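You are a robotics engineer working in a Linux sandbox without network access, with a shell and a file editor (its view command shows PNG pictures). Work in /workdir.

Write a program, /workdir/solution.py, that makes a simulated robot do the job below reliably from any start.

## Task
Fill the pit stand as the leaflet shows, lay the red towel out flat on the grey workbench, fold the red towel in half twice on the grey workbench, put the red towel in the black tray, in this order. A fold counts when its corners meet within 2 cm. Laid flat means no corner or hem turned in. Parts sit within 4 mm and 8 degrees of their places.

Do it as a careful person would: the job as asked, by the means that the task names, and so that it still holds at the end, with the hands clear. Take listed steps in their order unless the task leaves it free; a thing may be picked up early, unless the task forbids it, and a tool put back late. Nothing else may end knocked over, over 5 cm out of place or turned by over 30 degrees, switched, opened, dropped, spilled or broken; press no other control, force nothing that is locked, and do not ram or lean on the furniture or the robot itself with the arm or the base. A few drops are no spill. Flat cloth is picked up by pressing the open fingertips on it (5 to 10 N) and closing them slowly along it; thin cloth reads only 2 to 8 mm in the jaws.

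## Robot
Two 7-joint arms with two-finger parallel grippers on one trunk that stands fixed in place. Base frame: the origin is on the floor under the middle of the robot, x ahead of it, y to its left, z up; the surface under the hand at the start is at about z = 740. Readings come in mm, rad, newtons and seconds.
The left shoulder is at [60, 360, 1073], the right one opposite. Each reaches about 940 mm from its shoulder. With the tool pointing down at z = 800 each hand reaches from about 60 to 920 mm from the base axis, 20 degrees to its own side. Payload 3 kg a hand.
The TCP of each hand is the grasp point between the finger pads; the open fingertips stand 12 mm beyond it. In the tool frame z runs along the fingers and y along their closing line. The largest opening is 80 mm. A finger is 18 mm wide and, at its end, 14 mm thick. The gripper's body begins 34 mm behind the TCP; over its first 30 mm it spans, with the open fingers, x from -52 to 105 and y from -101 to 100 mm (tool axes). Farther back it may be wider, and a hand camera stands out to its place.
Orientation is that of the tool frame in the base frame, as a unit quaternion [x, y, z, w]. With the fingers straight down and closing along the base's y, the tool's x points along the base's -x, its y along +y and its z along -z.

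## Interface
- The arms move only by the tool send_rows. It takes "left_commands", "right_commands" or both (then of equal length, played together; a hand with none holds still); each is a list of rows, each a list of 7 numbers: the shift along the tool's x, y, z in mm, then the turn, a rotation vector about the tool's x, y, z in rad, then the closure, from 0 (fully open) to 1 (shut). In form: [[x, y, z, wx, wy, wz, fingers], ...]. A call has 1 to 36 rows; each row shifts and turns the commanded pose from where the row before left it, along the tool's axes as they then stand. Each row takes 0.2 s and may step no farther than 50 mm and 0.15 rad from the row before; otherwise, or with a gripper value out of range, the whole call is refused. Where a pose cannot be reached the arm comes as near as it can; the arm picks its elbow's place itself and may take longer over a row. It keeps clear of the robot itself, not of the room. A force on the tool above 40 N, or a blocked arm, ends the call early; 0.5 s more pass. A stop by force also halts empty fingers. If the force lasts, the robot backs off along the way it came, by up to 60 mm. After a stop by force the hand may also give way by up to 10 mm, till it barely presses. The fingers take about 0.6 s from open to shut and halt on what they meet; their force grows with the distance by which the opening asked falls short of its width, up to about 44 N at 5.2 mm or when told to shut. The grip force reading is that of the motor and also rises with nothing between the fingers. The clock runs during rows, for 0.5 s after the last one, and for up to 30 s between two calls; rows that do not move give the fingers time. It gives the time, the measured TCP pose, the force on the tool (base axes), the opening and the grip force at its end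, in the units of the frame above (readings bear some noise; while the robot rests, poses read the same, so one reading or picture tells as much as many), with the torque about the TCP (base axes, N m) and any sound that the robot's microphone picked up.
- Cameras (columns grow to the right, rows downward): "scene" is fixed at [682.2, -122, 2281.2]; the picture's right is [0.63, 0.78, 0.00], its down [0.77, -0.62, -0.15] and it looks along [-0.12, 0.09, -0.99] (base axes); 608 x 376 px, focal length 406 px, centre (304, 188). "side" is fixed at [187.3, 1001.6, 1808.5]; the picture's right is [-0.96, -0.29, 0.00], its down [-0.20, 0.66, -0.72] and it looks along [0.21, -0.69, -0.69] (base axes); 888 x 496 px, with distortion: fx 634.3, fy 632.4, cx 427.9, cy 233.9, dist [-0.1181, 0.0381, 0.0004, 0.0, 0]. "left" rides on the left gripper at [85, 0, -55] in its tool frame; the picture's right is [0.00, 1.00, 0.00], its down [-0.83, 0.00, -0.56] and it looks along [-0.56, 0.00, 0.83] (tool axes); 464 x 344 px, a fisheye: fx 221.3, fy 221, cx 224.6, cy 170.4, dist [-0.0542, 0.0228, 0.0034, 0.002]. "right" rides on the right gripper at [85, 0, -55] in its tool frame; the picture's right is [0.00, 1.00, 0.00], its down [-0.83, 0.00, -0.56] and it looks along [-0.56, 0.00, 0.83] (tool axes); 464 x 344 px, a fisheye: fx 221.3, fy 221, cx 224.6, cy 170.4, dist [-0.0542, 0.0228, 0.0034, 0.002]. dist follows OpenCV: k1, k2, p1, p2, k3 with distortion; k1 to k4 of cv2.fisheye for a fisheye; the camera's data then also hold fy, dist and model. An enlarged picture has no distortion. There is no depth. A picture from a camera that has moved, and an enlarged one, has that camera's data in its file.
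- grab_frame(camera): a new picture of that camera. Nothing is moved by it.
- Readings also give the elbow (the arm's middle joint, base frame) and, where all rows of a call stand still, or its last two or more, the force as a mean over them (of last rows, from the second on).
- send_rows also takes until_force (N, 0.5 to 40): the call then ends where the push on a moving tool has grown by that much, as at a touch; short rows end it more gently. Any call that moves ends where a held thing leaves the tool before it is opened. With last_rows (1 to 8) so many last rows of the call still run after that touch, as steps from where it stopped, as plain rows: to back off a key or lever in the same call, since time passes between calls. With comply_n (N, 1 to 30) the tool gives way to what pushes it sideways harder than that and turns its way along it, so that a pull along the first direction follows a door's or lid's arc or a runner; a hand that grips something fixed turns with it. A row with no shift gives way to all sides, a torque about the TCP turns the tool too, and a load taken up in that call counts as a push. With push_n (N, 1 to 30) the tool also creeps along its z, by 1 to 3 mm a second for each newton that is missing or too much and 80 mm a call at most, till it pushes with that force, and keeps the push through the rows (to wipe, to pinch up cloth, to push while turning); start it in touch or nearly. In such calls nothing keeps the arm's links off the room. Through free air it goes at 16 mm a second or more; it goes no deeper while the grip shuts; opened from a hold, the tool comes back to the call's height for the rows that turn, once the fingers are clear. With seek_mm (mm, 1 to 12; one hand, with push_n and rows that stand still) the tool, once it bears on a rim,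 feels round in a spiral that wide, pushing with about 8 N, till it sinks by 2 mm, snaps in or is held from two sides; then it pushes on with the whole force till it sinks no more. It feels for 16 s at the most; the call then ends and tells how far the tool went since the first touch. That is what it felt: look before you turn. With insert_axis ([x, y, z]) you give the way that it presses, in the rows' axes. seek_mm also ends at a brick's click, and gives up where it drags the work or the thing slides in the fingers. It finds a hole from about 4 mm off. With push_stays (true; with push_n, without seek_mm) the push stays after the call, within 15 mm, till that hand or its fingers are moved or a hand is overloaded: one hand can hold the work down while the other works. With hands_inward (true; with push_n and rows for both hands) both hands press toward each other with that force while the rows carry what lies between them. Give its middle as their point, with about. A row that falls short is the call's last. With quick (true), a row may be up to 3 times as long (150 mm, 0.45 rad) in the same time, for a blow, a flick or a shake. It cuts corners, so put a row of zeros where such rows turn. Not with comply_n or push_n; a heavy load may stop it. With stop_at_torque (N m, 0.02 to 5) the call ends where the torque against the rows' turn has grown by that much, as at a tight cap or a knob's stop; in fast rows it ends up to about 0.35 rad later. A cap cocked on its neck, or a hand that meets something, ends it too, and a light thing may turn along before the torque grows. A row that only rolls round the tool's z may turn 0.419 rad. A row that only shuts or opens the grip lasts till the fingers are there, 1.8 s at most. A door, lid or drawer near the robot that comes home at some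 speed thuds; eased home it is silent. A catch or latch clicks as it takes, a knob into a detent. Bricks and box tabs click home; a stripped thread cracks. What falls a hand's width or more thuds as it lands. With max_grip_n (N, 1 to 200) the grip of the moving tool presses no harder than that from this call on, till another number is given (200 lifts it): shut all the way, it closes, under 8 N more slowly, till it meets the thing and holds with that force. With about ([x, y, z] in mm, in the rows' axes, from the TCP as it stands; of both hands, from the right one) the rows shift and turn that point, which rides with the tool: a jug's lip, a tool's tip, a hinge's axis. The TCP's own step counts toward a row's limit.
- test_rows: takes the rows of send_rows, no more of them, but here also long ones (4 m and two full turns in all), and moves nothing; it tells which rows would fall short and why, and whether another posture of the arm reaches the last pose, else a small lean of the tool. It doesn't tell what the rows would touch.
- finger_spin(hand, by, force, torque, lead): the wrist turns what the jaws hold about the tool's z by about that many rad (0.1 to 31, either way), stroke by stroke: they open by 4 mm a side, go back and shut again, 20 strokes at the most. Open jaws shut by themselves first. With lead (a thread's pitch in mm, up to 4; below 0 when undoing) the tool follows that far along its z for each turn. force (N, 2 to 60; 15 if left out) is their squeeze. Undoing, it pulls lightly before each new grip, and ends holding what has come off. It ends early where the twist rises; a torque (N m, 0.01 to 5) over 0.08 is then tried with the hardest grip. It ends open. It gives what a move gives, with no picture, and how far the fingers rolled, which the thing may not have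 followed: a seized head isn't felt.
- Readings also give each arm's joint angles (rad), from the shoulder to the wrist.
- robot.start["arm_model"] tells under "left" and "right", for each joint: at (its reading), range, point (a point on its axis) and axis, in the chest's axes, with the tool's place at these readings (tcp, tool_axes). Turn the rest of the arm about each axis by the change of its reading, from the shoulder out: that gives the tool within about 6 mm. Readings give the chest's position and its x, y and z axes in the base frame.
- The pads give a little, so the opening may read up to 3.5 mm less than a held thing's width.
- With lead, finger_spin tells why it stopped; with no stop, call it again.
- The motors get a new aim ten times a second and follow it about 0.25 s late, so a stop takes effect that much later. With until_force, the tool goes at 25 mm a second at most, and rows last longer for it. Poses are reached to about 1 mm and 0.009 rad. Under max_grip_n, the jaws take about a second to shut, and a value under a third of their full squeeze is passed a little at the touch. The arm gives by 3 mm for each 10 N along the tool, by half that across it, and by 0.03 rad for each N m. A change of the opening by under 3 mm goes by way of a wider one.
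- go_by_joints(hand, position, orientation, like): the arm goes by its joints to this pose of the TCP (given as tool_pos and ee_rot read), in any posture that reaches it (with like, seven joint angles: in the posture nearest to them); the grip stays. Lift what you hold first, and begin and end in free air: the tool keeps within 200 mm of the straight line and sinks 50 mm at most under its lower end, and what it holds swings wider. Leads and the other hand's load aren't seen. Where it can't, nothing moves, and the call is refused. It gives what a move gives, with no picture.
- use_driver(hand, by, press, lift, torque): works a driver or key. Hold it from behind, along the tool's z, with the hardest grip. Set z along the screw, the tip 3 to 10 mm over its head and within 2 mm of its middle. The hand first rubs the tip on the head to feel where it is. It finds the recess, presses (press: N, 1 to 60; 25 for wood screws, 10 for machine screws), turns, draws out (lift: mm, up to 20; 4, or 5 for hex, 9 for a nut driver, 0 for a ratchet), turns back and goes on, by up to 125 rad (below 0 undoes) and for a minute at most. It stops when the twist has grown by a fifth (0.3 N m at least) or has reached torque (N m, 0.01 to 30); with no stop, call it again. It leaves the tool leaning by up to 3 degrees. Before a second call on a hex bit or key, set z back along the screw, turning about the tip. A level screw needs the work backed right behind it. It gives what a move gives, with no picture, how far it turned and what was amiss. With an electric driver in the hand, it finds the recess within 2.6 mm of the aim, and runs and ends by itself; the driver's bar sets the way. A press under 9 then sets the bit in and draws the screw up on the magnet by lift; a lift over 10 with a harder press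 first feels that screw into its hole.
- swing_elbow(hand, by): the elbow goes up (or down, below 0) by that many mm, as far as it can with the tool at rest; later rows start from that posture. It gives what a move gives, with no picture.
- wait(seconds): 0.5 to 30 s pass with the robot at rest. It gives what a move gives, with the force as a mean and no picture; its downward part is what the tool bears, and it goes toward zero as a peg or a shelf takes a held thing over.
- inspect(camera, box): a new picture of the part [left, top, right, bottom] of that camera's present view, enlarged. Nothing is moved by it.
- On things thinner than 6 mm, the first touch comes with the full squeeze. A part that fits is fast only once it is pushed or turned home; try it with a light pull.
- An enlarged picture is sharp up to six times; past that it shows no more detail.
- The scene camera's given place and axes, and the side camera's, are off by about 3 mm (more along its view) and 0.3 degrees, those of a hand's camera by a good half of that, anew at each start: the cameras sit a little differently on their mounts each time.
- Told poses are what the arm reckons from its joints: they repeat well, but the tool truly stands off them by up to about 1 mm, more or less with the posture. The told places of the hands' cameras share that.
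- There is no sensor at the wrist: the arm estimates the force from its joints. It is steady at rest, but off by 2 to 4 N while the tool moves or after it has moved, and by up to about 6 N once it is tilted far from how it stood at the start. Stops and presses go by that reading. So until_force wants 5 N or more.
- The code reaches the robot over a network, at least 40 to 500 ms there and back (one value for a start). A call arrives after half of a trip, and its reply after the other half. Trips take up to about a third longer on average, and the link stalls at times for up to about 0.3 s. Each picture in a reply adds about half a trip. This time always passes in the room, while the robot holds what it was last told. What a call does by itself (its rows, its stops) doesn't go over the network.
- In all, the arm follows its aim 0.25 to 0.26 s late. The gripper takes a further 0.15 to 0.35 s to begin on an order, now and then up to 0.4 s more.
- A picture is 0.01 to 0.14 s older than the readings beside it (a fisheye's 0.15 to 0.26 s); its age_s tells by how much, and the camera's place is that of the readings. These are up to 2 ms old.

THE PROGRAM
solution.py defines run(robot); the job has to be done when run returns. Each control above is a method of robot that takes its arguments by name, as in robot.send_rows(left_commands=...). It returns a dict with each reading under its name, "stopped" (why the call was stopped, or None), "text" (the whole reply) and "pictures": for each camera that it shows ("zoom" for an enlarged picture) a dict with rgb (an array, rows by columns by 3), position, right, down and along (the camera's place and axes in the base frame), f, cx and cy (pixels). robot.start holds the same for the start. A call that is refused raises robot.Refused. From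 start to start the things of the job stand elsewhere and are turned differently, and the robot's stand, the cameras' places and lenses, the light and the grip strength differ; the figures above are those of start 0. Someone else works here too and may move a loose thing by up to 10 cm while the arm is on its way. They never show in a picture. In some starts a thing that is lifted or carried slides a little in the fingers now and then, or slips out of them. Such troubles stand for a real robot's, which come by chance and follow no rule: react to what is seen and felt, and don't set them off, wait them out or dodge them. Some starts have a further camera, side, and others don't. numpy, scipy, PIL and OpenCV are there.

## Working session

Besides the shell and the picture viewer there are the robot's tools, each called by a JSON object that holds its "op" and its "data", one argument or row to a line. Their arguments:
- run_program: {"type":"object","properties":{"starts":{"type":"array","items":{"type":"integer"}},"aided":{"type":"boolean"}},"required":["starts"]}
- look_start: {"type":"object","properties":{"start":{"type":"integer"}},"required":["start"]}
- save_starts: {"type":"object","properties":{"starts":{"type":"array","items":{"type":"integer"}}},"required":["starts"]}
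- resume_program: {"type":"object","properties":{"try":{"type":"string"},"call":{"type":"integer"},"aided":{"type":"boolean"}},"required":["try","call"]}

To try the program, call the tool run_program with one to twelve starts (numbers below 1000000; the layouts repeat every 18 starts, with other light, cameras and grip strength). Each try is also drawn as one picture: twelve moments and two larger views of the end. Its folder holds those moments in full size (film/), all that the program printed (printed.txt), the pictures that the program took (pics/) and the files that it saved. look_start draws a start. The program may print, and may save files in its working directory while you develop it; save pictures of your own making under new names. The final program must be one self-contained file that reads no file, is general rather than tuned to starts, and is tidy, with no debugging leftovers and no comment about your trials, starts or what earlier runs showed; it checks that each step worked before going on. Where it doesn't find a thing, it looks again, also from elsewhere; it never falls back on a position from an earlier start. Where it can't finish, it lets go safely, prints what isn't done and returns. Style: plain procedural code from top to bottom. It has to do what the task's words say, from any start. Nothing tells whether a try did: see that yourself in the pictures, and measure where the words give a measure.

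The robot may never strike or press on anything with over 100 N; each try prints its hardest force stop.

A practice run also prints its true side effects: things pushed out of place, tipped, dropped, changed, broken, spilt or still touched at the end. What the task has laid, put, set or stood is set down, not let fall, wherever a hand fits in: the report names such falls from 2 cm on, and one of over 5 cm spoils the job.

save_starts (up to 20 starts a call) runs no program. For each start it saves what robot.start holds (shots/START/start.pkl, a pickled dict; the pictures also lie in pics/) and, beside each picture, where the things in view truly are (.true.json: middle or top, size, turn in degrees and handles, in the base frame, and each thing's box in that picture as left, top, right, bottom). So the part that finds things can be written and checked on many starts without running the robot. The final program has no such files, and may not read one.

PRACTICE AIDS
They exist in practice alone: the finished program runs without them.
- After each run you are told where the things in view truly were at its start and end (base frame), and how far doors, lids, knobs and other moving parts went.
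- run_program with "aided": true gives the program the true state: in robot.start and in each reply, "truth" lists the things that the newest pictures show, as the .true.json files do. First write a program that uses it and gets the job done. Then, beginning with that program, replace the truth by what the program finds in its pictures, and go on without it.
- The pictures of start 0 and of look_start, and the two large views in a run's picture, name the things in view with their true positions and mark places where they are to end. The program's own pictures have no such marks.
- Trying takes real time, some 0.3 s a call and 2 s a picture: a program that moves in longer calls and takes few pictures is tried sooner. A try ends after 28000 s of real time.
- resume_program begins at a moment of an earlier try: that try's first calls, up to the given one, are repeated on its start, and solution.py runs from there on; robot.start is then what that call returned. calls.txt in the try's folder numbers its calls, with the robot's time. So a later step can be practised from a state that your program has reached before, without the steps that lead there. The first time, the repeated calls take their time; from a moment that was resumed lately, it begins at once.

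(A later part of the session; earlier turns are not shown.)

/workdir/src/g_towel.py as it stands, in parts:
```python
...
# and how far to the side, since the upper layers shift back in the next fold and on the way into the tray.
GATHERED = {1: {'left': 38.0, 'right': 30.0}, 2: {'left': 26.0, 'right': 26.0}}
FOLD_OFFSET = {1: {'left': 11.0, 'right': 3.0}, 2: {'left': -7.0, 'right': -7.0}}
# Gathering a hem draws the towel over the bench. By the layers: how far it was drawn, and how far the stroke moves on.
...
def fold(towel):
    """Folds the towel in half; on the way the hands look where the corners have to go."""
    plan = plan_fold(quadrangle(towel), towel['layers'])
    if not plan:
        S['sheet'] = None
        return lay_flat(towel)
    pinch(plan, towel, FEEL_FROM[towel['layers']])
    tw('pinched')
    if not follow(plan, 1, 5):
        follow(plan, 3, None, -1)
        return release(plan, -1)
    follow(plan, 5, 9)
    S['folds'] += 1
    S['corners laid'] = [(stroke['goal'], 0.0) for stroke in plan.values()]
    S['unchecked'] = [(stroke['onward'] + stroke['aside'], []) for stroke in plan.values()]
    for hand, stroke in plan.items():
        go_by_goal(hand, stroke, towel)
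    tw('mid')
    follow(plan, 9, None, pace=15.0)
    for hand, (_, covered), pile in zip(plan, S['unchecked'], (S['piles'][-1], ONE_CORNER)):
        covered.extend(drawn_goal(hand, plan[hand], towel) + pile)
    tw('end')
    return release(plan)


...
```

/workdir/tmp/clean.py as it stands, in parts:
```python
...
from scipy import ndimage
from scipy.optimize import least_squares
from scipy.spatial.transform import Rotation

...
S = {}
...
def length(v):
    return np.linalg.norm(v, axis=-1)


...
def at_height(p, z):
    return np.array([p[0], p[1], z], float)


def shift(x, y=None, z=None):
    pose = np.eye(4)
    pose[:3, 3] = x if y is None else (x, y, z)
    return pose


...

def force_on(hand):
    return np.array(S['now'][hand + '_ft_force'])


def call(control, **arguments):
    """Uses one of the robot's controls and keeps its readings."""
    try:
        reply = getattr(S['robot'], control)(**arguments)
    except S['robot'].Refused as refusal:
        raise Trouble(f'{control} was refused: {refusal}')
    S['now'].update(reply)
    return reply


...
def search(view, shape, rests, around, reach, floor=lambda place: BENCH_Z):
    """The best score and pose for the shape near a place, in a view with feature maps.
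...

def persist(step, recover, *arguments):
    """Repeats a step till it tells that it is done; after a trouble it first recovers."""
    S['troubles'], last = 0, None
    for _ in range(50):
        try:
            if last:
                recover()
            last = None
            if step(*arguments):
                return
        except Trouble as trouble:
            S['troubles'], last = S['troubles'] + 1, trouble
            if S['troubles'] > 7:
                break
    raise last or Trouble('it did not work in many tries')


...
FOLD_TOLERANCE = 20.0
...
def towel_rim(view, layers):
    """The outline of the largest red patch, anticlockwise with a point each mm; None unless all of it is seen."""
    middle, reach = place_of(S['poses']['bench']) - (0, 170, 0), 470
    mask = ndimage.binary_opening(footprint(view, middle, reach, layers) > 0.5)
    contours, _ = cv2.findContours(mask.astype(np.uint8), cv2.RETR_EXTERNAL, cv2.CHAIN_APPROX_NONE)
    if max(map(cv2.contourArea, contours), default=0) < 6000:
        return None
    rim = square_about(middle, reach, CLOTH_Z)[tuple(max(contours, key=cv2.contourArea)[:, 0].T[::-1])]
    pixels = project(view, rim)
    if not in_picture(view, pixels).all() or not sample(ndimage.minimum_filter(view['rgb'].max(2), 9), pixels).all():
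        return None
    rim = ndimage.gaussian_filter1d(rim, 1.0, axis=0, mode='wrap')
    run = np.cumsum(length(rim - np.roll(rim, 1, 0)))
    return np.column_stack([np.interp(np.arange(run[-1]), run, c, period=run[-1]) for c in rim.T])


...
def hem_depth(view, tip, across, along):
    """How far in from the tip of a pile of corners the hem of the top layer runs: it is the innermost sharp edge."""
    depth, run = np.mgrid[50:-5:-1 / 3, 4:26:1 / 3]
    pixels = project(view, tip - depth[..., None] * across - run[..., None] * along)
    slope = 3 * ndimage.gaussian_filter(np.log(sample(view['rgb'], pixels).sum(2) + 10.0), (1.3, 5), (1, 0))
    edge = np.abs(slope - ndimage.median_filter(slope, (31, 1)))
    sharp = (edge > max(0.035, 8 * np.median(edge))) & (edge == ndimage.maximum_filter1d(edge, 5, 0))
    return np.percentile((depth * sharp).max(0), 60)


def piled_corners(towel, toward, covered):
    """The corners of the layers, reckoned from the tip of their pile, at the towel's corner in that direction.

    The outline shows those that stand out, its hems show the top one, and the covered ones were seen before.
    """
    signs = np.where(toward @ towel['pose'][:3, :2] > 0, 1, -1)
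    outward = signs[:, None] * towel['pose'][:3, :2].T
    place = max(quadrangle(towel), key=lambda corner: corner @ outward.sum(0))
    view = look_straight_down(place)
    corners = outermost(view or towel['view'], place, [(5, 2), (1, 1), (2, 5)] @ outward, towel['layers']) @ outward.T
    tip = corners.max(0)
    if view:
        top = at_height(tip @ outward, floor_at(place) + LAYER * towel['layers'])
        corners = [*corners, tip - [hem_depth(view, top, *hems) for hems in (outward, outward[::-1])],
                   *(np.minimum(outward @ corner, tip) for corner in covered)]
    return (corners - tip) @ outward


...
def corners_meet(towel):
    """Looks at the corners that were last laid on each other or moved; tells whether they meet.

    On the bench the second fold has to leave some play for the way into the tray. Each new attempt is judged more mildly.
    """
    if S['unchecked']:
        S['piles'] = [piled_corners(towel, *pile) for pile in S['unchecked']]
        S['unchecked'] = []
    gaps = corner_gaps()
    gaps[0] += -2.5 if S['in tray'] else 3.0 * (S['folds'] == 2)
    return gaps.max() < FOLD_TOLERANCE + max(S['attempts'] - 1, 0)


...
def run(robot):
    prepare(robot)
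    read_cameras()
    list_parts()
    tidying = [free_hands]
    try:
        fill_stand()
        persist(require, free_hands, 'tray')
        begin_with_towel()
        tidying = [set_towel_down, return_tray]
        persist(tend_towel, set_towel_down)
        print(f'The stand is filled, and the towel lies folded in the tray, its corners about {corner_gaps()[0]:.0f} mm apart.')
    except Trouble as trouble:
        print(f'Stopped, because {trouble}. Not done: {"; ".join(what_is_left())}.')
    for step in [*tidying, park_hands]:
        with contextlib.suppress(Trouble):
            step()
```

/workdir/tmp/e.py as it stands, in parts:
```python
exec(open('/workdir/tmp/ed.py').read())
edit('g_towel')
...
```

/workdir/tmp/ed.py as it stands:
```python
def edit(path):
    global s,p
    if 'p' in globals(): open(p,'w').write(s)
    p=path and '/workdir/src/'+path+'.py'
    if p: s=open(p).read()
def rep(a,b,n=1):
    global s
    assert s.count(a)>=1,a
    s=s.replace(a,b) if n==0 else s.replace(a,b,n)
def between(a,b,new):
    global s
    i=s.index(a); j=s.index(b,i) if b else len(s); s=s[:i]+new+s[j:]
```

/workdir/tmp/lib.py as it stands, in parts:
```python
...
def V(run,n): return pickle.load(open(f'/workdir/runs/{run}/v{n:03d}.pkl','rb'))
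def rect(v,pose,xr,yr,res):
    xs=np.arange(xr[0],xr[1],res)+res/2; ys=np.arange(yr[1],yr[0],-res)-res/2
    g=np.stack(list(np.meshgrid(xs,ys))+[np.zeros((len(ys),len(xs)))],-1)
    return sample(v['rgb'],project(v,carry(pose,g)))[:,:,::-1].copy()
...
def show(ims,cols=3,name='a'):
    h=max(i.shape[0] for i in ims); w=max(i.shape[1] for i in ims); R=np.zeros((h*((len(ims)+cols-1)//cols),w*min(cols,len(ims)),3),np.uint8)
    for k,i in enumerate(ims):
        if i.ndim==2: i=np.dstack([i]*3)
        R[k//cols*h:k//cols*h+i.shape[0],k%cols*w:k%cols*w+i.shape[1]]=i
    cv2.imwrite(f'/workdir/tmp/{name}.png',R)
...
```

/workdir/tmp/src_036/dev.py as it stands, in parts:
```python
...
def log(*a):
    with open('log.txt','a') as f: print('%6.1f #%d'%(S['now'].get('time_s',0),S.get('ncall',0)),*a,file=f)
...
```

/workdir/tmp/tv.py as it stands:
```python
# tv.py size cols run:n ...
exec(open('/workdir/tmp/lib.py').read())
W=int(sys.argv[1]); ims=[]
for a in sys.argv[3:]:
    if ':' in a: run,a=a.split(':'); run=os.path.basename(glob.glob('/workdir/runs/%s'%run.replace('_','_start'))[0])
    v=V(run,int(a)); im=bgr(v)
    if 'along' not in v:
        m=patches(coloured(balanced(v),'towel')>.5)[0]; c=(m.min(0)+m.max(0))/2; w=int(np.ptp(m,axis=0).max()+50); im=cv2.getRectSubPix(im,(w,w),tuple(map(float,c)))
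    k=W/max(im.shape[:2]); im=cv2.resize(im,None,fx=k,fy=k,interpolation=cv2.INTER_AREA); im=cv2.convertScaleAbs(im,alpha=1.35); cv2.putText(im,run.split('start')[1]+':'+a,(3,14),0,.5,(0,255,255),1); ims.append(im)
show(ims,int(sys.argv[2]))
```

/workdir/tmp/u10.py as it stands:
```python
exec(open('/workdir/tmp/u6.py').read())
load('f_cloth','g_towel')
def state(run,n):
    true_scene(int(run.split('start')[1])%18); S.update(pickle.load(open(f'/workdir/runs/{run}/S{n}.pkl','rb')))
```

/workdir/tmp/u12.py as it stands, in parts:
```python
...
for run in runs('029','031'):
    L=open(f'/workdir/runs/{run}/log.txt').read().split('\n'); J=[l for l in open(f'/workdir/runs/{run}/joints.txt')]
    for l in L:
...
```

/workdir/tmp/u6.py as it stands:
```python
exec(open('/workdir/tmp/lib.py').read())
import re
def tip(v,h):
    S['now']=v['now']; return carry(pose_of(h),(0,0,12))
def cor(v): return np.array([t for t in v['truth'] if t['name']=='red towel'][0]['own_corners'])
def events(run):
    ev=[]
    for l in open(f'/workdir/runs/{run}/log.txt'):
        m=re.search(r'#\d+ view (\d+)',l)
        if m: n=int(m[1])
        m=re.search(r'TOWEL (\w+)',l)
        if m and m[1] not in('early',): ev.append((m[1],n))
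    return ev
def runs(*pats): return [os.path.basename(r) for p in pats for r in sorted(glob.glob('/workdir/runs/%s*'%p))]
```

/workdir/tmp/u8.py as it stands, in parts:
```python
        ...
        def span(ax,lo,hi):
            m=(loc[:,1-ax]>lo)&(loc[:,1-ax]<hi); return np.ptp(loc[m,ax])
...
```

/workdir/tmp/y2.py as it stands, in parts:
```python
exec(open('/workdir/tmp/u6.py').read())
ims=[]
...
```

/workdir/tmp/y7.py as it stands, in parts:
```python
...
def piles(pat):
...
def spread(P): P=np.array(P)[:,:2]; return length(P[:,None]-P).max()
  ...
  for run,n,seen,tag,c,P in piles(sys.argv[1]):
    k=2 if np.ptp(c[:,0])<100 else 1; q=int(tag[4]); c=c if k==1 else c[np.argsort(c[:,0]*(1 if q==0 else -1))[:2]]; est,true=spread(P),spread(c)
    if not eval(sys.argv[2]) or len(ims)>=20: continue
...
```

View /workdir/tmp/a.png

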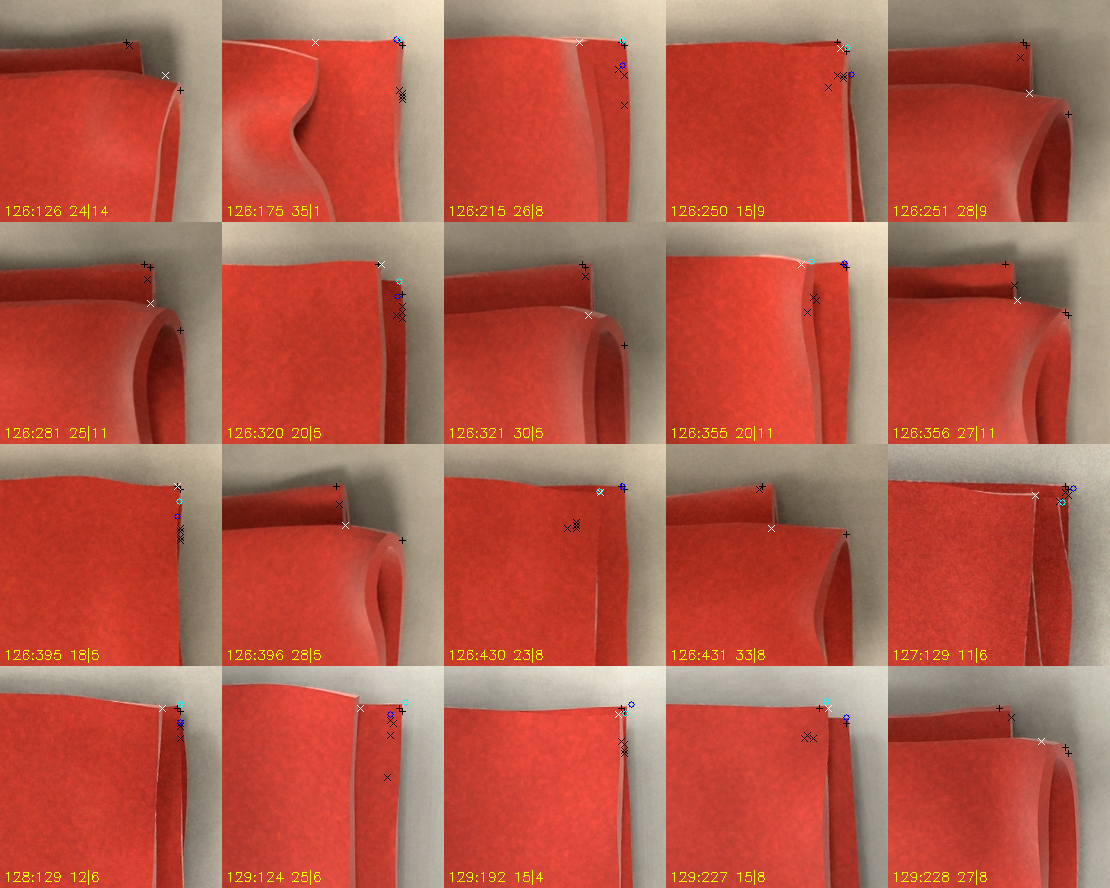

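```bash
cd /workdir; export OMP_NUM_THREADS=1; sed -i 's/c=c if k==1 else/c=c if k==2 else/' tmp/y7.py; cat > tmp/y8.py <<'E'
__name__='x'
exec(open('/workdir/tmp/y7.py').read())
R=[]
for run,n,seen,tag,c,P in piles(sys.argv[1]):
    k=2 if np.ptp(c[:,0])<100 else 1
    if tag=='top_3' and k==1: far=P; f=c[np.argsort(-c[:,0])[:2]]; o=np.argsort(-c[:,0]); o=[*o[:2][np.argsort(c[o[:2],2])],*o[2:][np.argsort(-c[o[2:],2])]]; Lx=length(c[o[0]]-c[o[3]]); a=(c[o[1]]-c[o[0]])[:2]
    if tag=='top_3' and k==2: op=P
    if tag=='top_2':
        R.append([int(run[-3:]),Lx,*a,*(far[3]-far[4]),*(c[o[1:]]-c[o[0]])[:,:2].ravel(),spread(c),spread(op),*(P[0]-P[4]),*(P[3]-P[4]),spread(P)])
print('    run  Lx   A\'true   A\'est    A\'      B\'       B     D  est  endjut  endtop  D')
for r in R: print(''.join('%4.0f'%x for x in r))
print(''.join('%4.0f'%x for x in np.mean(R,0))); print(''.join('%4.0f'%x for x in np.std(R,0)))
E
python3 tmp/y8.py 037;  python3 tmp/y7.py 037 'q==3 and abs(est-true)>5.2'
```

```text
    run  Lx   A'true   A'est    A'      B'       B     D  est  endjut  endtop  D
 126 293   7  -6   8  -7  10  -8   3   3   4   5  14  19  17 -15  12 -10  24
 126 315   6   4   0   1   3   7   4   7 -23  -3  29  35   0   1   0 -12  14
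 126 316  -2  -7   2 -12   2   1   1   9 -12   8  16  26   1   0   1 -13  14
 126 299  -5  -3  -3  -4  -2  -3  -5  11  -2   9  14  15  16 -19   3 -12  28
 126 299   2  -2   2  -2   3   0   2  11  -3   7  11  14  11 -17   1  -8  25
 126 294   2   2   3   0   2   2   2   7  -7  12  14  20  13 -23   1 -13  30
 126 316   2   3   3   4   2   6  14   8   3   9  16  20  18 -10   1  -5  27
 126 291   0   4   0   0   2   4   2   9   1  15  15  18  21 -12   2  -7  28
 126 290   4   3   4   0   6   3  18  14  11  11  23  23  29 -15   4 -13  33
 127 294  -5  -3  -3  -3  -3  -5 -13  -3 -11  -5  13  11   0  -1  -8  -7  11
 128 295   2  -4   0  -5   2  -5   1   1  -5  -1   8  12   0  -1   0  -9   9
 129 293  -1  -3   0  14   1  -3   6   1  -8   4  14  25   0  -1  -9  -7  11
 129 296   1  -2   0   1   2  -2   4   9   2   6  11  15  14  -8   9  -4  22
 129 296   1   2   3   0   1   1  12   4   6  10  13  15  19 -12  10  -8  27
 129 292   3   2   1   1   4   2  11   3  -4   5  15  15   2  -1  -3   3  14
 130 297   2  -3   0  -2   3  -3   4   9 -12   5  17  18   7 -11  -2  -4  25
 130 316  -3  -4   0  -7   0   1  -8   9 -15   8  17  24   0   3  -1  -6  11
 130 318   1   1   0   4   1   1   1   0 -19   8  22  15   0   6  -8  -4  13
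 131 294   6   2   6   3   5   3   4   9  -6   7  12  18   0   7   0   0   8
 131 314  -1 -18   1 -18   5 -13  -7   8  -8   9  26  27   1   2   1  -8  12
 131 296   2   5   0   3   2   4   0  12 -13   8  16  24   0   8   0  -2  11
 131 296   2 -11   1 -14   3 -12   7   3  -6   0  16  17   9 -11   1  -6  21
 132 295   4   2   2   2   4   3  17   7   5   6  18  19  21  -2  16   3  26
 132 295   5   0   3  -1   6  -1  10   6  -6   2  16  16   0   3   0  -6  10
 133 297  -3   3   0   4  -1   3   4  12  -5  10  13  17  17 -11  -1  -6  29
 133 317  -4   0   2   0 -11   0  -1 -10 -31   4  33  34   0  -1 -11 -17  20
 133 295   1  -2   4  -3   3  -1  -1   2  -7  -1  10  10   0  -2  -7  -8  11
 135 295   0   0   1  -1   2  -1   1   5   2   5   6  10  11 -12   1  -5  19
 136 296  -2  18   5  18  -4  16  -5  18 -17   8  19  27   9 -19  -1  -8  22
 136 317   1   3   0   1   2   4   6  14  -2   8  15  15   8 -12  -2 -11  20
 137 295   3  -2   4  -1   3  -2   7  -1  -6  -5  14  14   0  -2 -10  -3  10
 130 300   1  -1   2  -1   2   0   3   6  -6   6  16  19   8  -6   0  -7  19
   3  10   3   6   2   7   4   5   7   6   9   5   6   6   8   8   6   4   8
```

View /workdir/tmp/a.png

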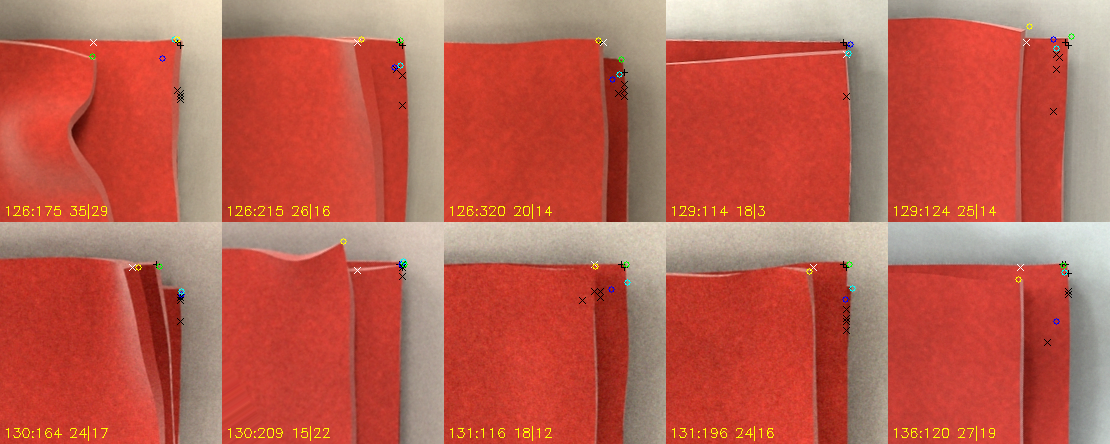

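```bash
cd /workdir; export OMP_NUM_THREADS=1; cat > tmp/sv.py <<'E'
# sv.py size cols run:t0:t1 ... : the 'seen' charts with true corners, and the pinch places
exec(open('/workdir/tmp/u6.py').read())
ims=[]; N=int(sys.argv[1])
for a in sys.argv[3:]:
    r,t0,t1=a.split(':'); run=r.replace('_','_start'); J={int(l.split()[0]):l for l in open(f'/workdir/runs/{run}/joints.txt')}
    for l in open(f'/workdir/runs/{run}/log.txt'):
        w=l.split()
        if len(w)<4 or not w[1].startswith('#') or not float(t0)<float(w[0])<float(t1): continue
        if w[2]=='view': n=int(w[3])
        if w[2:4]==['TOWEL','seen']:
            v=V(run,n); c=cor(v); m=at_height([t for t in v['truth'] if t['name']=='red towel'][0]['centre'],745); res=440/N
            im=rect(v,shift(m),(-220,220),(-220,220),res); px=lambda p:(int((p[0]-m[0]+220)/res),int((220-p[1]+m[1])/res))
            for j,p in enumerate(c): cv2.putText(im,str(j),np.add(px(p),(-3,3)),0,.35,(255,0,0),1)
            cv2.putText(im,r[-3:]+':%d t%s'%(n,w[0][:-2]),(3,N-4),0,.35,(0,0,0),1); ims.append(im)
        if w[2]=='size' and ims: cv2.putText(im,' '.join('%.0f'%float(x) for x in re.findall(r'[\d.]+',l)[2:]),(3,10),0,.35,(0,0,0),1)
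        if w[2]=='pinched' and w[3]!='widths' and ims:
            for p in map(eval,re.findall(r'\[[-\d, ]+\]',J[int(w[1][1:])])):
                if p[2]<800: cv2.circle(im,px(p),3,(0,255,255),1)
show(ims,int(sys.argv[2]))
E
grep -n "GAPS" runs/037_start133/log.txt; python3 tmp/sv.py 185 6 037_133:1000:2850
```

```text
322:1006.9 #474 GAPS [9.7 5.8] folds 1 tray False attempt 1
356:1099.6 #515 GAPS [17.4 29.2] folds 2 tray False attempt 1
472:1505.8 #682 GAPS [17.9  3.2] folds 1 tray False attempt 2
506:1596.3 #723 GAPS [33.3 20.2] folds 2 tray False attempt 2
822:2776.6 #1200 GAPS [16.4  5.3] folds 1 tray False attempt 3
856:2863.7 #1241 GAPS [ 9.9 10.6] folds 2 tray False attempt 3
```

View /workdir/tmp/a.png

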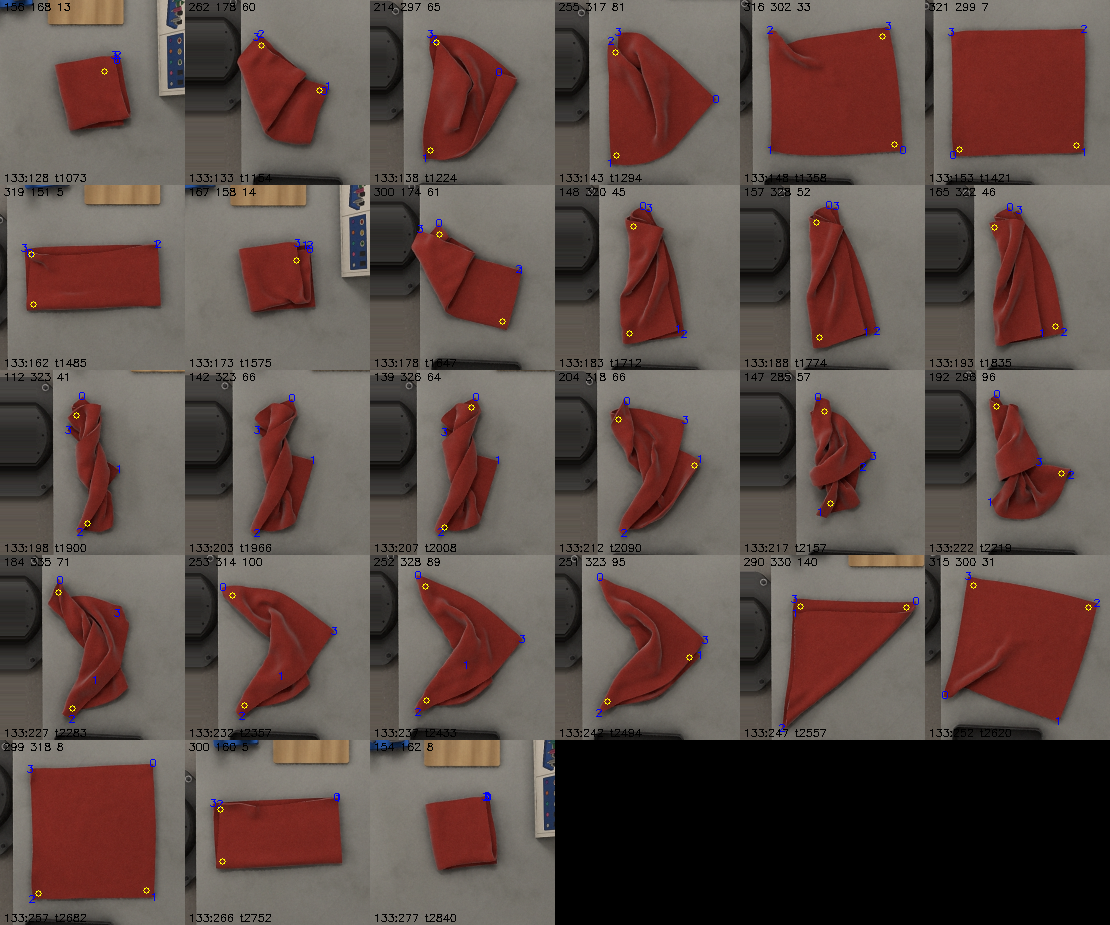

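```bash
cd /workdir; export OMP_NUM_THREADS=1; cat > tmp/sp.py <<'E'
import re,glob,sys,numpy as np
nrm=lambda v:np.linalg.norm(v,axis=-1)
for r in sorted(x for a in sys.argv[1:] for x in glob.glob('/workdir/runs/%s*'%a)):
    J={int(l.split()[0]):l for l in open(r+'/joints.txt')}; o=[]; act=None; cur=[]; prev=None
    for l in open(r+'/log.txt'):
        w=l.split()
        if len(w)<4: continue
        if w[2:4]==['TOWEL','seen']:
            c=np.array(eval(re.search(r'\[\[.*\]\]',l)[0])); op=float(w[4]); prev=act; act=None
            if cur: cur.append('%.0f'%(100*op))
        if w[2] in('spread','drag'): act=w[2]; first=True
        if w[2:4]==['TOWEL','pinched'] and cur: print(r[-3:],' '.join(cur)); cur=[]
        if w[2]=='pinched' and w[3]!='widths' and act and first and (cur or act=='drag' and op<.3):
            first=False; P=[p for p in map(eval,re.findall(r'\[[-\d, ]+\]',J[int(w[1][1:])])) if p[2]<800]
            W=re.findall(r'([\d.]+)\)[,\]](?: \(|$)',l.strip())
            cur.append(('=' if act==prev=='spread' and abs(P[0][0]-P[1][0])<60 and P[0][1]-P[1][1]>200 and P[0][0]<c[:,0].min()+80 else '')+'('+','.join((''.join(str(j) for j in range(4) if nrm(c[j,:2]-p[:2])<(45 if act=='spread' else 0)) or '-')+'/%.0f'%float(x) for p,x in zip(P,W))+')')
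E
python3 tmp/sp.py 033 034 037; grep -h "TROUBLE stopped" runs/037*/log.txt | cut -c1-220
```

```text
111 (-/0) 37 (23/7,01/5) 56 (23/6,-/6) 58 (23/7,0/5) 100
113 (-/4) 37 (3/5,1/6) 51 (0/3,1/6) 37 =(02/3,1/15) 56 =(0/5,1/5) 96 (3/5,0/6) 100
114 (-/9) 59 (3/6,2/5) 100
117 (-/5) 62 (3/5,1/7) 50 (3/3,02/5) 81 (2/5,1/5) 100
119 (-/1) 28 28 (-/10) 36 (23/7,01/3) 51 =(23/9,1/4) 56 =(23/4,1/5) 97 (3/3,2/12) 97 =(3/3,2/6) 99
108 (-/0) 40 41 (3/6,2/7) 97 (0/5,1/0) 100
109 (-/2) 27 (-/5) 49 (3/6,0/6) 99
117 (-/11) 36 (23/6,1/6) 56 (23/7,0/8) 46 (2/0,0/0) 60 (2/5,1/14) 100
119 (-/0) 36 (23/10,01/9) 38 =(23/9,01/8) 50 (-/0,0/9) 75 (1/6,0/6) 99
120 (-/0) 35 (23/5,01/9) 37 =(23/5,01/4) 92 (3/6,0/6) 99
121 (-/6) 44 (3/6,-/10) 62 (3/4,0/8) 98
122 (-/4) 52 (3/13,1/5) 48 =(3/5,1/7) 49 (0/5,1/6) 86 (3/5,0/5) 100
124 (-/5) 53 (3/4,2/12) 100
125 (-/5) 48 (3/5,2/8) 100
126 (-/8) 41 (3/5,2/9) 40 (3/7,0/5) 70 (2/6,0/3) 48 =(2/8,0/9) 47 (2/5,1/5) 100
126 (-/5) 37 (13/6,0/5) 55 (13/8,2/5) 56 =(13/4,2/3) 100
126 (-/12) 36 (12/5,03/4) 55 (12/4,0/7) 100
126 (-/4) 45 (1/4,0/5) 100
126 (-/8) 41 (1/0,-/5) 54 (2/5,-/7) 41 =(2/6,3/5) 99
126 (-/0) 45 (2/4,0/4) 47 (13/3,0/8) 98
126 (-/0) 37 (03/10,12/6) 40 =(0/9,12/5) 84 (3/6,2/5) 100
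126 (-/4) 44 (3/5,2/5) 100 =(3/6,2/4) 100
129 (-/5) 51 (3/10,-/7) 41 (-/6) 42 (3/13,0/5) 81 (3/8,0/4) 81 (3/7,0/3) 78 (3/6,0/4) 77 78 (3/6,0/3) 73 (0/5,1/5) 100
129 (-/4) 60 (-/8,2/7) 64 (0/6,1/5) 100
129 (-/0) 38 (01/7,23/5) 54 =(01/7,2/3) 57 =(01/5,2/3) 59 =(0/5,2/4) 52 (0/4,1/5) 100
130 (-/0) 35 (23/7,01/7) 38 (23/6,-/8) 56 (2/6,-/6) 68 (1/5,2/6) 100
130 (-/0) 39 (1/5,3/11) 55 =(1/7,-/9) 53 =(1/4,-/8) 51 (0/6,3/6) 100
131 (-/0) 40 (3/5,1/3) 40 (02/6,1/13) 80 (3/4,0/5) 99
131 (-/0) 43 (3/6,2/4) 71 =(3/7,2/6) 95 (0/5,1/5) 100
131 (-/3) 55 (-/7,2/0) 75 (0/6,3/2) 37 37 (0/8,13/4) 90 (3/7,2/5) 100
132 (-/8) 49 (3/4,1/3) 33 (-/12) 34 (3/6,02/6) 100
133 (-/0) 36 (23/8,01/12) 49 =(23/8,1/4) 60 =(2/12,1/5) 94 (3/3,0/6) 100
133 (-/10) 39 (0/8,-/11) 38 =(-/9,-/7) 41 =(-/13,-/6) 42 (-/8,12/6) 24 =(3/7,2/6) 31 30 (0/8,2/6) 40 (-/11,1/3) 27 =(0/10,1/4) 34 (0/12,2/6) 38 =(0/6,2/7) 44 =(0/6,2/10) 46 =(0/6,2/7) 44 (1/6,2/11) 56 (13/8,0/6) 92 (3/7,2/6) 100
136 (-/4) 39 (3/8,0/6) 67 67 (3/4,0/5) 75 =(3/8,0/4) 82 =(3/12,0/6) 99
 936.6 #548 TROUBLE stopped in row 8 (left hand): the held thing left the tool; the commanded pose is now the measured one
1646.9 #889 TROUBLE stopped in row 3 (right hand): the held thing left the tool; the commanded pose is now the measured one
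 619.5 #343 TROUBLE stopped (right hand): the held thing left the tool; the commanded pose is now the measured one
```

```bash
cd /workdir; export OMP_NUM_THREADS=1; python3 - <<'E'
exec(open('/workdir/tmp/ed.py').read())
edit('f_cloth')
rep("[(5, 2), (1, 1), (2, 5)]","[(3, 1), (1, 1), (1, 3)]")
rep("np.minimum(outward @ corner, tip) for corner in covered","np.minimum(outward @ corner + 2, tip) for corner in hidden")
rep("def piled_corners(towel, toward, covered)","def piled_corners(towel, toward, hidden)")
rep("the covered ones were seen before","the hidden ones were seen before")
rep("""    gaps[0] += -2.5 if S['in tray'] else 3.0 * (S['folds'] == 2)
    return gaps.max() < FOLD_TOLERANCE + max(S['attempts'] - 1, 0)""","""    play = -2.5 if S['in tray'] else np.array([2.5, -4.0])[:len(gaps)] * (S['folds'] == 2)
    return (gaps + play).max() < FOLD_TOLERANCE + 0.7 * max(S['attempts'] - 1, 0)""")
rep("""    On the bench the second fold has to leave some play for the way into the tray. Each new attempt is judged more mildly.
""","""    The open corner of the second fold has to leave some play for the way into the tray; the gaps at its rounded
    corner, and in the tray, read a little wide. Each new attempt is judged more mildly.
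""")
rep("    depth, run = np.mgrid","    depth, span = np.mgrid"); rep("- run[..., None] * along","- span[..., None] * along")
rep("    run = np.cumsum(","    walked = np.cumsum("); rep("np.arange(run[-1]), run, c, period=run[-1])","np.arange(walked[-1]), walked, c, period=walked[-1])")
edit('g_towel')
rep("(_, covered), pile","(_, hidden), pile"); rep("covered.extend","hidden.extend")
rep("2: {'left': 26.0, 'right': 26.0}","2: {'left': 25.0, 'right': 30.0}")
rep("2: {'left': -7.0, 'right': -7.0}","2: {'left': -4.0, 'right': -2.0}")
edit('e_stand')
rep("for _ in range(50):","for _ in range(steps):"); rep("def persist(step, recover, *arguments):","def persist(step, recover, *arguments, steps=30):")
edit('h_run')
rep("persist(tend_towel, set_towel_down)","persist(tend_towel, set_towel_down, steps=80)")
edit('a_core')
rep("from scipy.optimize import least_squares\n","")
between("def force_on","def call(","")
edit('dev')
s+="def force_on(hand): return np.array(S['now'][hand + '_ft_force'])\n"
edit(None)
E
timeout 500 python3 tmp/y6.py | tail -6; tmp/lg 037_start134 190 350 'line_up|inserted|>>' | cut -c1-170
```

```text
2 3 [  5.9 144.  152. ] [ 16.27 163.37 172.48]
  4  7  8  9  9 10 11 11 11 12 13 13 13 13 14 14 14 15 15 16 17 17 17 17 19 20 21 21 21 23 24 27 27
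  4  9  9 11 10 13 10 15 13 13 16 19 18 14 13 16 11 15 18 25 17 13 10 13 24 19 17 17 24 30 23 29 22
3 3 [  6.38 151.13 151.41] [ 15.75 174.87 172.13]
  7  8  9 11 12 12 12 12 14 15 15 15 15 15 16 16 16 17 17 18 19 19 19 20 20 20 20 22 22
  9 10  9 14 13 13 14 17 14 16 12 16 12 12 19 15 16 20 20 18 16 18 22 15 20 21 14 25 24
36 192.4 #122 sits 0.74 black battery 5
36 193.3 #123 PART purple driver 6
36 193.3 #123 plan [((4.0), 'left', None, 'purple driver 6', 0, None)]
37 202.2 #126 find pink driver 9 left 0.83 (([596. , 385.8, 754.3]), ([-1., 0., 0.]))
37 202.2 #126 find silver driver 10 left 0.74 (([600.1, 291. , 754.3]), ([-1., 0., 0.]))
37 202.2 #126 find purple driver 6 left 0.78 (([597.4, 335.7, 754.3]), ([-1., -0., 0.]))
38 209.7 #131 held left [0.67, 0.68, 0.67, 0.69, 0.49] w 17.7 [43.9 0.3 9.3] [-57.3 -0.1 -1.6] err -2.7 0.8 2.0 / -1
38 226.6 #138 PART purple driver 6
38 226.6 #138 plan [((3.5), 'right', 'left', 180, 0, None)]
39 235.5 #143 find purple driver 6 right 0.93 (([484.8, 23.9, 748.3]), ([0.7, 0.7, 0. ]))
40 242.3 #148 held right [0.85, 0.6, 0.84, 0.64, 0.6] w 17.7 [45.2 0.2 4.7] [-57.3 -0.5 0.6] err 0.8 -0.1 -0.2 / 1
41 255.1 #155 held right [0.7, 0.6, 0.69, 0.7, 0.6] w 17.7 [42.8 0.9 8.8] [-57.3 -0.6 -1.8] err -2.8 0.7 1.8 / -2
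42 255.1 #156 taker [0.85, 0.84, 0.84, 0.85] err -2.8 0.7 1.8 / -2 ['err -2.7 0.4 2.2 / -0', 'err 0.5 -0.3 0.7 / -0', 'err -0.9 0.0 1.4 / -0', 'err -2.7 0.4 2.2 / -0']
43 272.6 #167 held left [0.8, 0.78, 0.9, 0.8, 0.9] w 16.0 [-1.9 0.9 82.9] [ -0.4 -0.2 -57.3] err -0.3 0.3 0.4 / -1
48 302.9 #179 sits 0.72 purple driver 6
48 302.9 #179 PART orange driver 7
48 302.9 #179 plan [((2.9), 'left', None, 'orange driver 7', 0, None)]
49 305.8 #181 find pink driver 9 left 0.73 (([593.9, 387.9, 754.3]), ([-1., 0., 0.]))
49 305.8 #181 find orange driver 7 left 0.91 (([592.3, 435.3, 754.3]), ([-1., -0., 0.]))
49 310.0 #183 TROUBLE the hand met something on its way down to the orange driver 7
49 311.6 #184 PART orange driver 7
49 311.6 #184 plan [((4.1), 'left', None, 'orange driver 7', 0, None)]
50 318.4 #187 find pink driver 9 left 0.75 (([596.1, 386.5, 754.3]), ([-1., 0., 0.]))
50 318.4 #187 find orange driver 7 left 0.95 (([621. , 419.1, 754.3]), ([-1., 0., 0.]))
50 318.4 #187 PART orange driver 7
50 318.4 #187 plan [((4.3), 'left', None, 'silver driver 10', 0, None), ((13.4), 'right', None, 'silver driver for hole 10', -40, None)]
51 327.6 #191 find teal driver 8 left 0.87 (([599.8, 243.2, 754.3]), ([-1., 0., 0.]))
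51 327.6 #191 find silver driver 10 left 0.69 (([597.4, 288.2, 754.3]), ([-1., -0., 0.]))
52 334.6 #196 held left [0.78, 0.79, 0.78, 0.58, 0.58] w 17.7 [-47.1 -0.6 5.6] [57.3 0.5 0.4] err 0.4 0.3 1.1 / 0
52 348.5 #202 PART orange driver 7
52 348.5 #202 TROUBLE no hand can get at the orange driver 7
```

```bash
cd /workdir; export OMP_NUM_THREADS=1; sed -n 137,139p runs/037_start134/log.txt | cut -c1-250; grep -E "^18[0-7] " runs/037_start134/joints.txt | cut -c1-110; python3 tmp/tv.py 370 3 037_134:49 037_134:50 037_134:51
```

```text
 305.8 #181 find orange driver for hole 7 left 0.91 (array([592.3, 435.3, 754.3]), array([-1., -0.,  0.]))
 310.0 #183   >> send_rows stopped in row 5 (left hand): the force on the tool changed by as much as was asked; the commanded pose now lies on the row's line, as far along as the tool got
 310.0 #183 TROUBLE the hand met something on its way down to the orange driver for hole 7
180 305.8 go_b [-0.16, 0.26, 0.01, 2.27, -0.01, 0.62, -0.1] [591, 436, 885] 24.1 0 [0.06, -0.65, 0.0, 2.79, 0.
182 308.4 send [-0.16, 0.49, 0.02, 2.25, -0.01, 0.4, -0.13] [591, 435, 786] 32.0 0 [0.06, -0.65, 0.0, 2.79, 0.
183 310.0 send [-0.16, 0.52, 0.02, 2.24, -0.01, 0.38, -0.13] [591, 435, 774] 32.0 0 [0.06, -0.65, 0.0, 2.78, 0
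184 311.6 send [-0.16, 0.13, 0.02, 2.25, 0.0, 0.76, -0.14] [590, 435, 950] 32.0 1 [0.06, -0.65, 0.0, 2.78, 0.0
185 315.4 go_b [-0.19, 0.19, 0.05, 2.26, -0.02, 0.69, -1.7] [592, 435, 917] 32.0 0 [0.06, -0.65, 0.0, 2.78, 0.
186 318.4 go_b [-0.16, 0.25, 0.02, 2.27, -0.0, 0.62, -3.28] [591, 435, 885] 32.0 1 [0.06, -0.65, 0.0, 2.78, 0.
```

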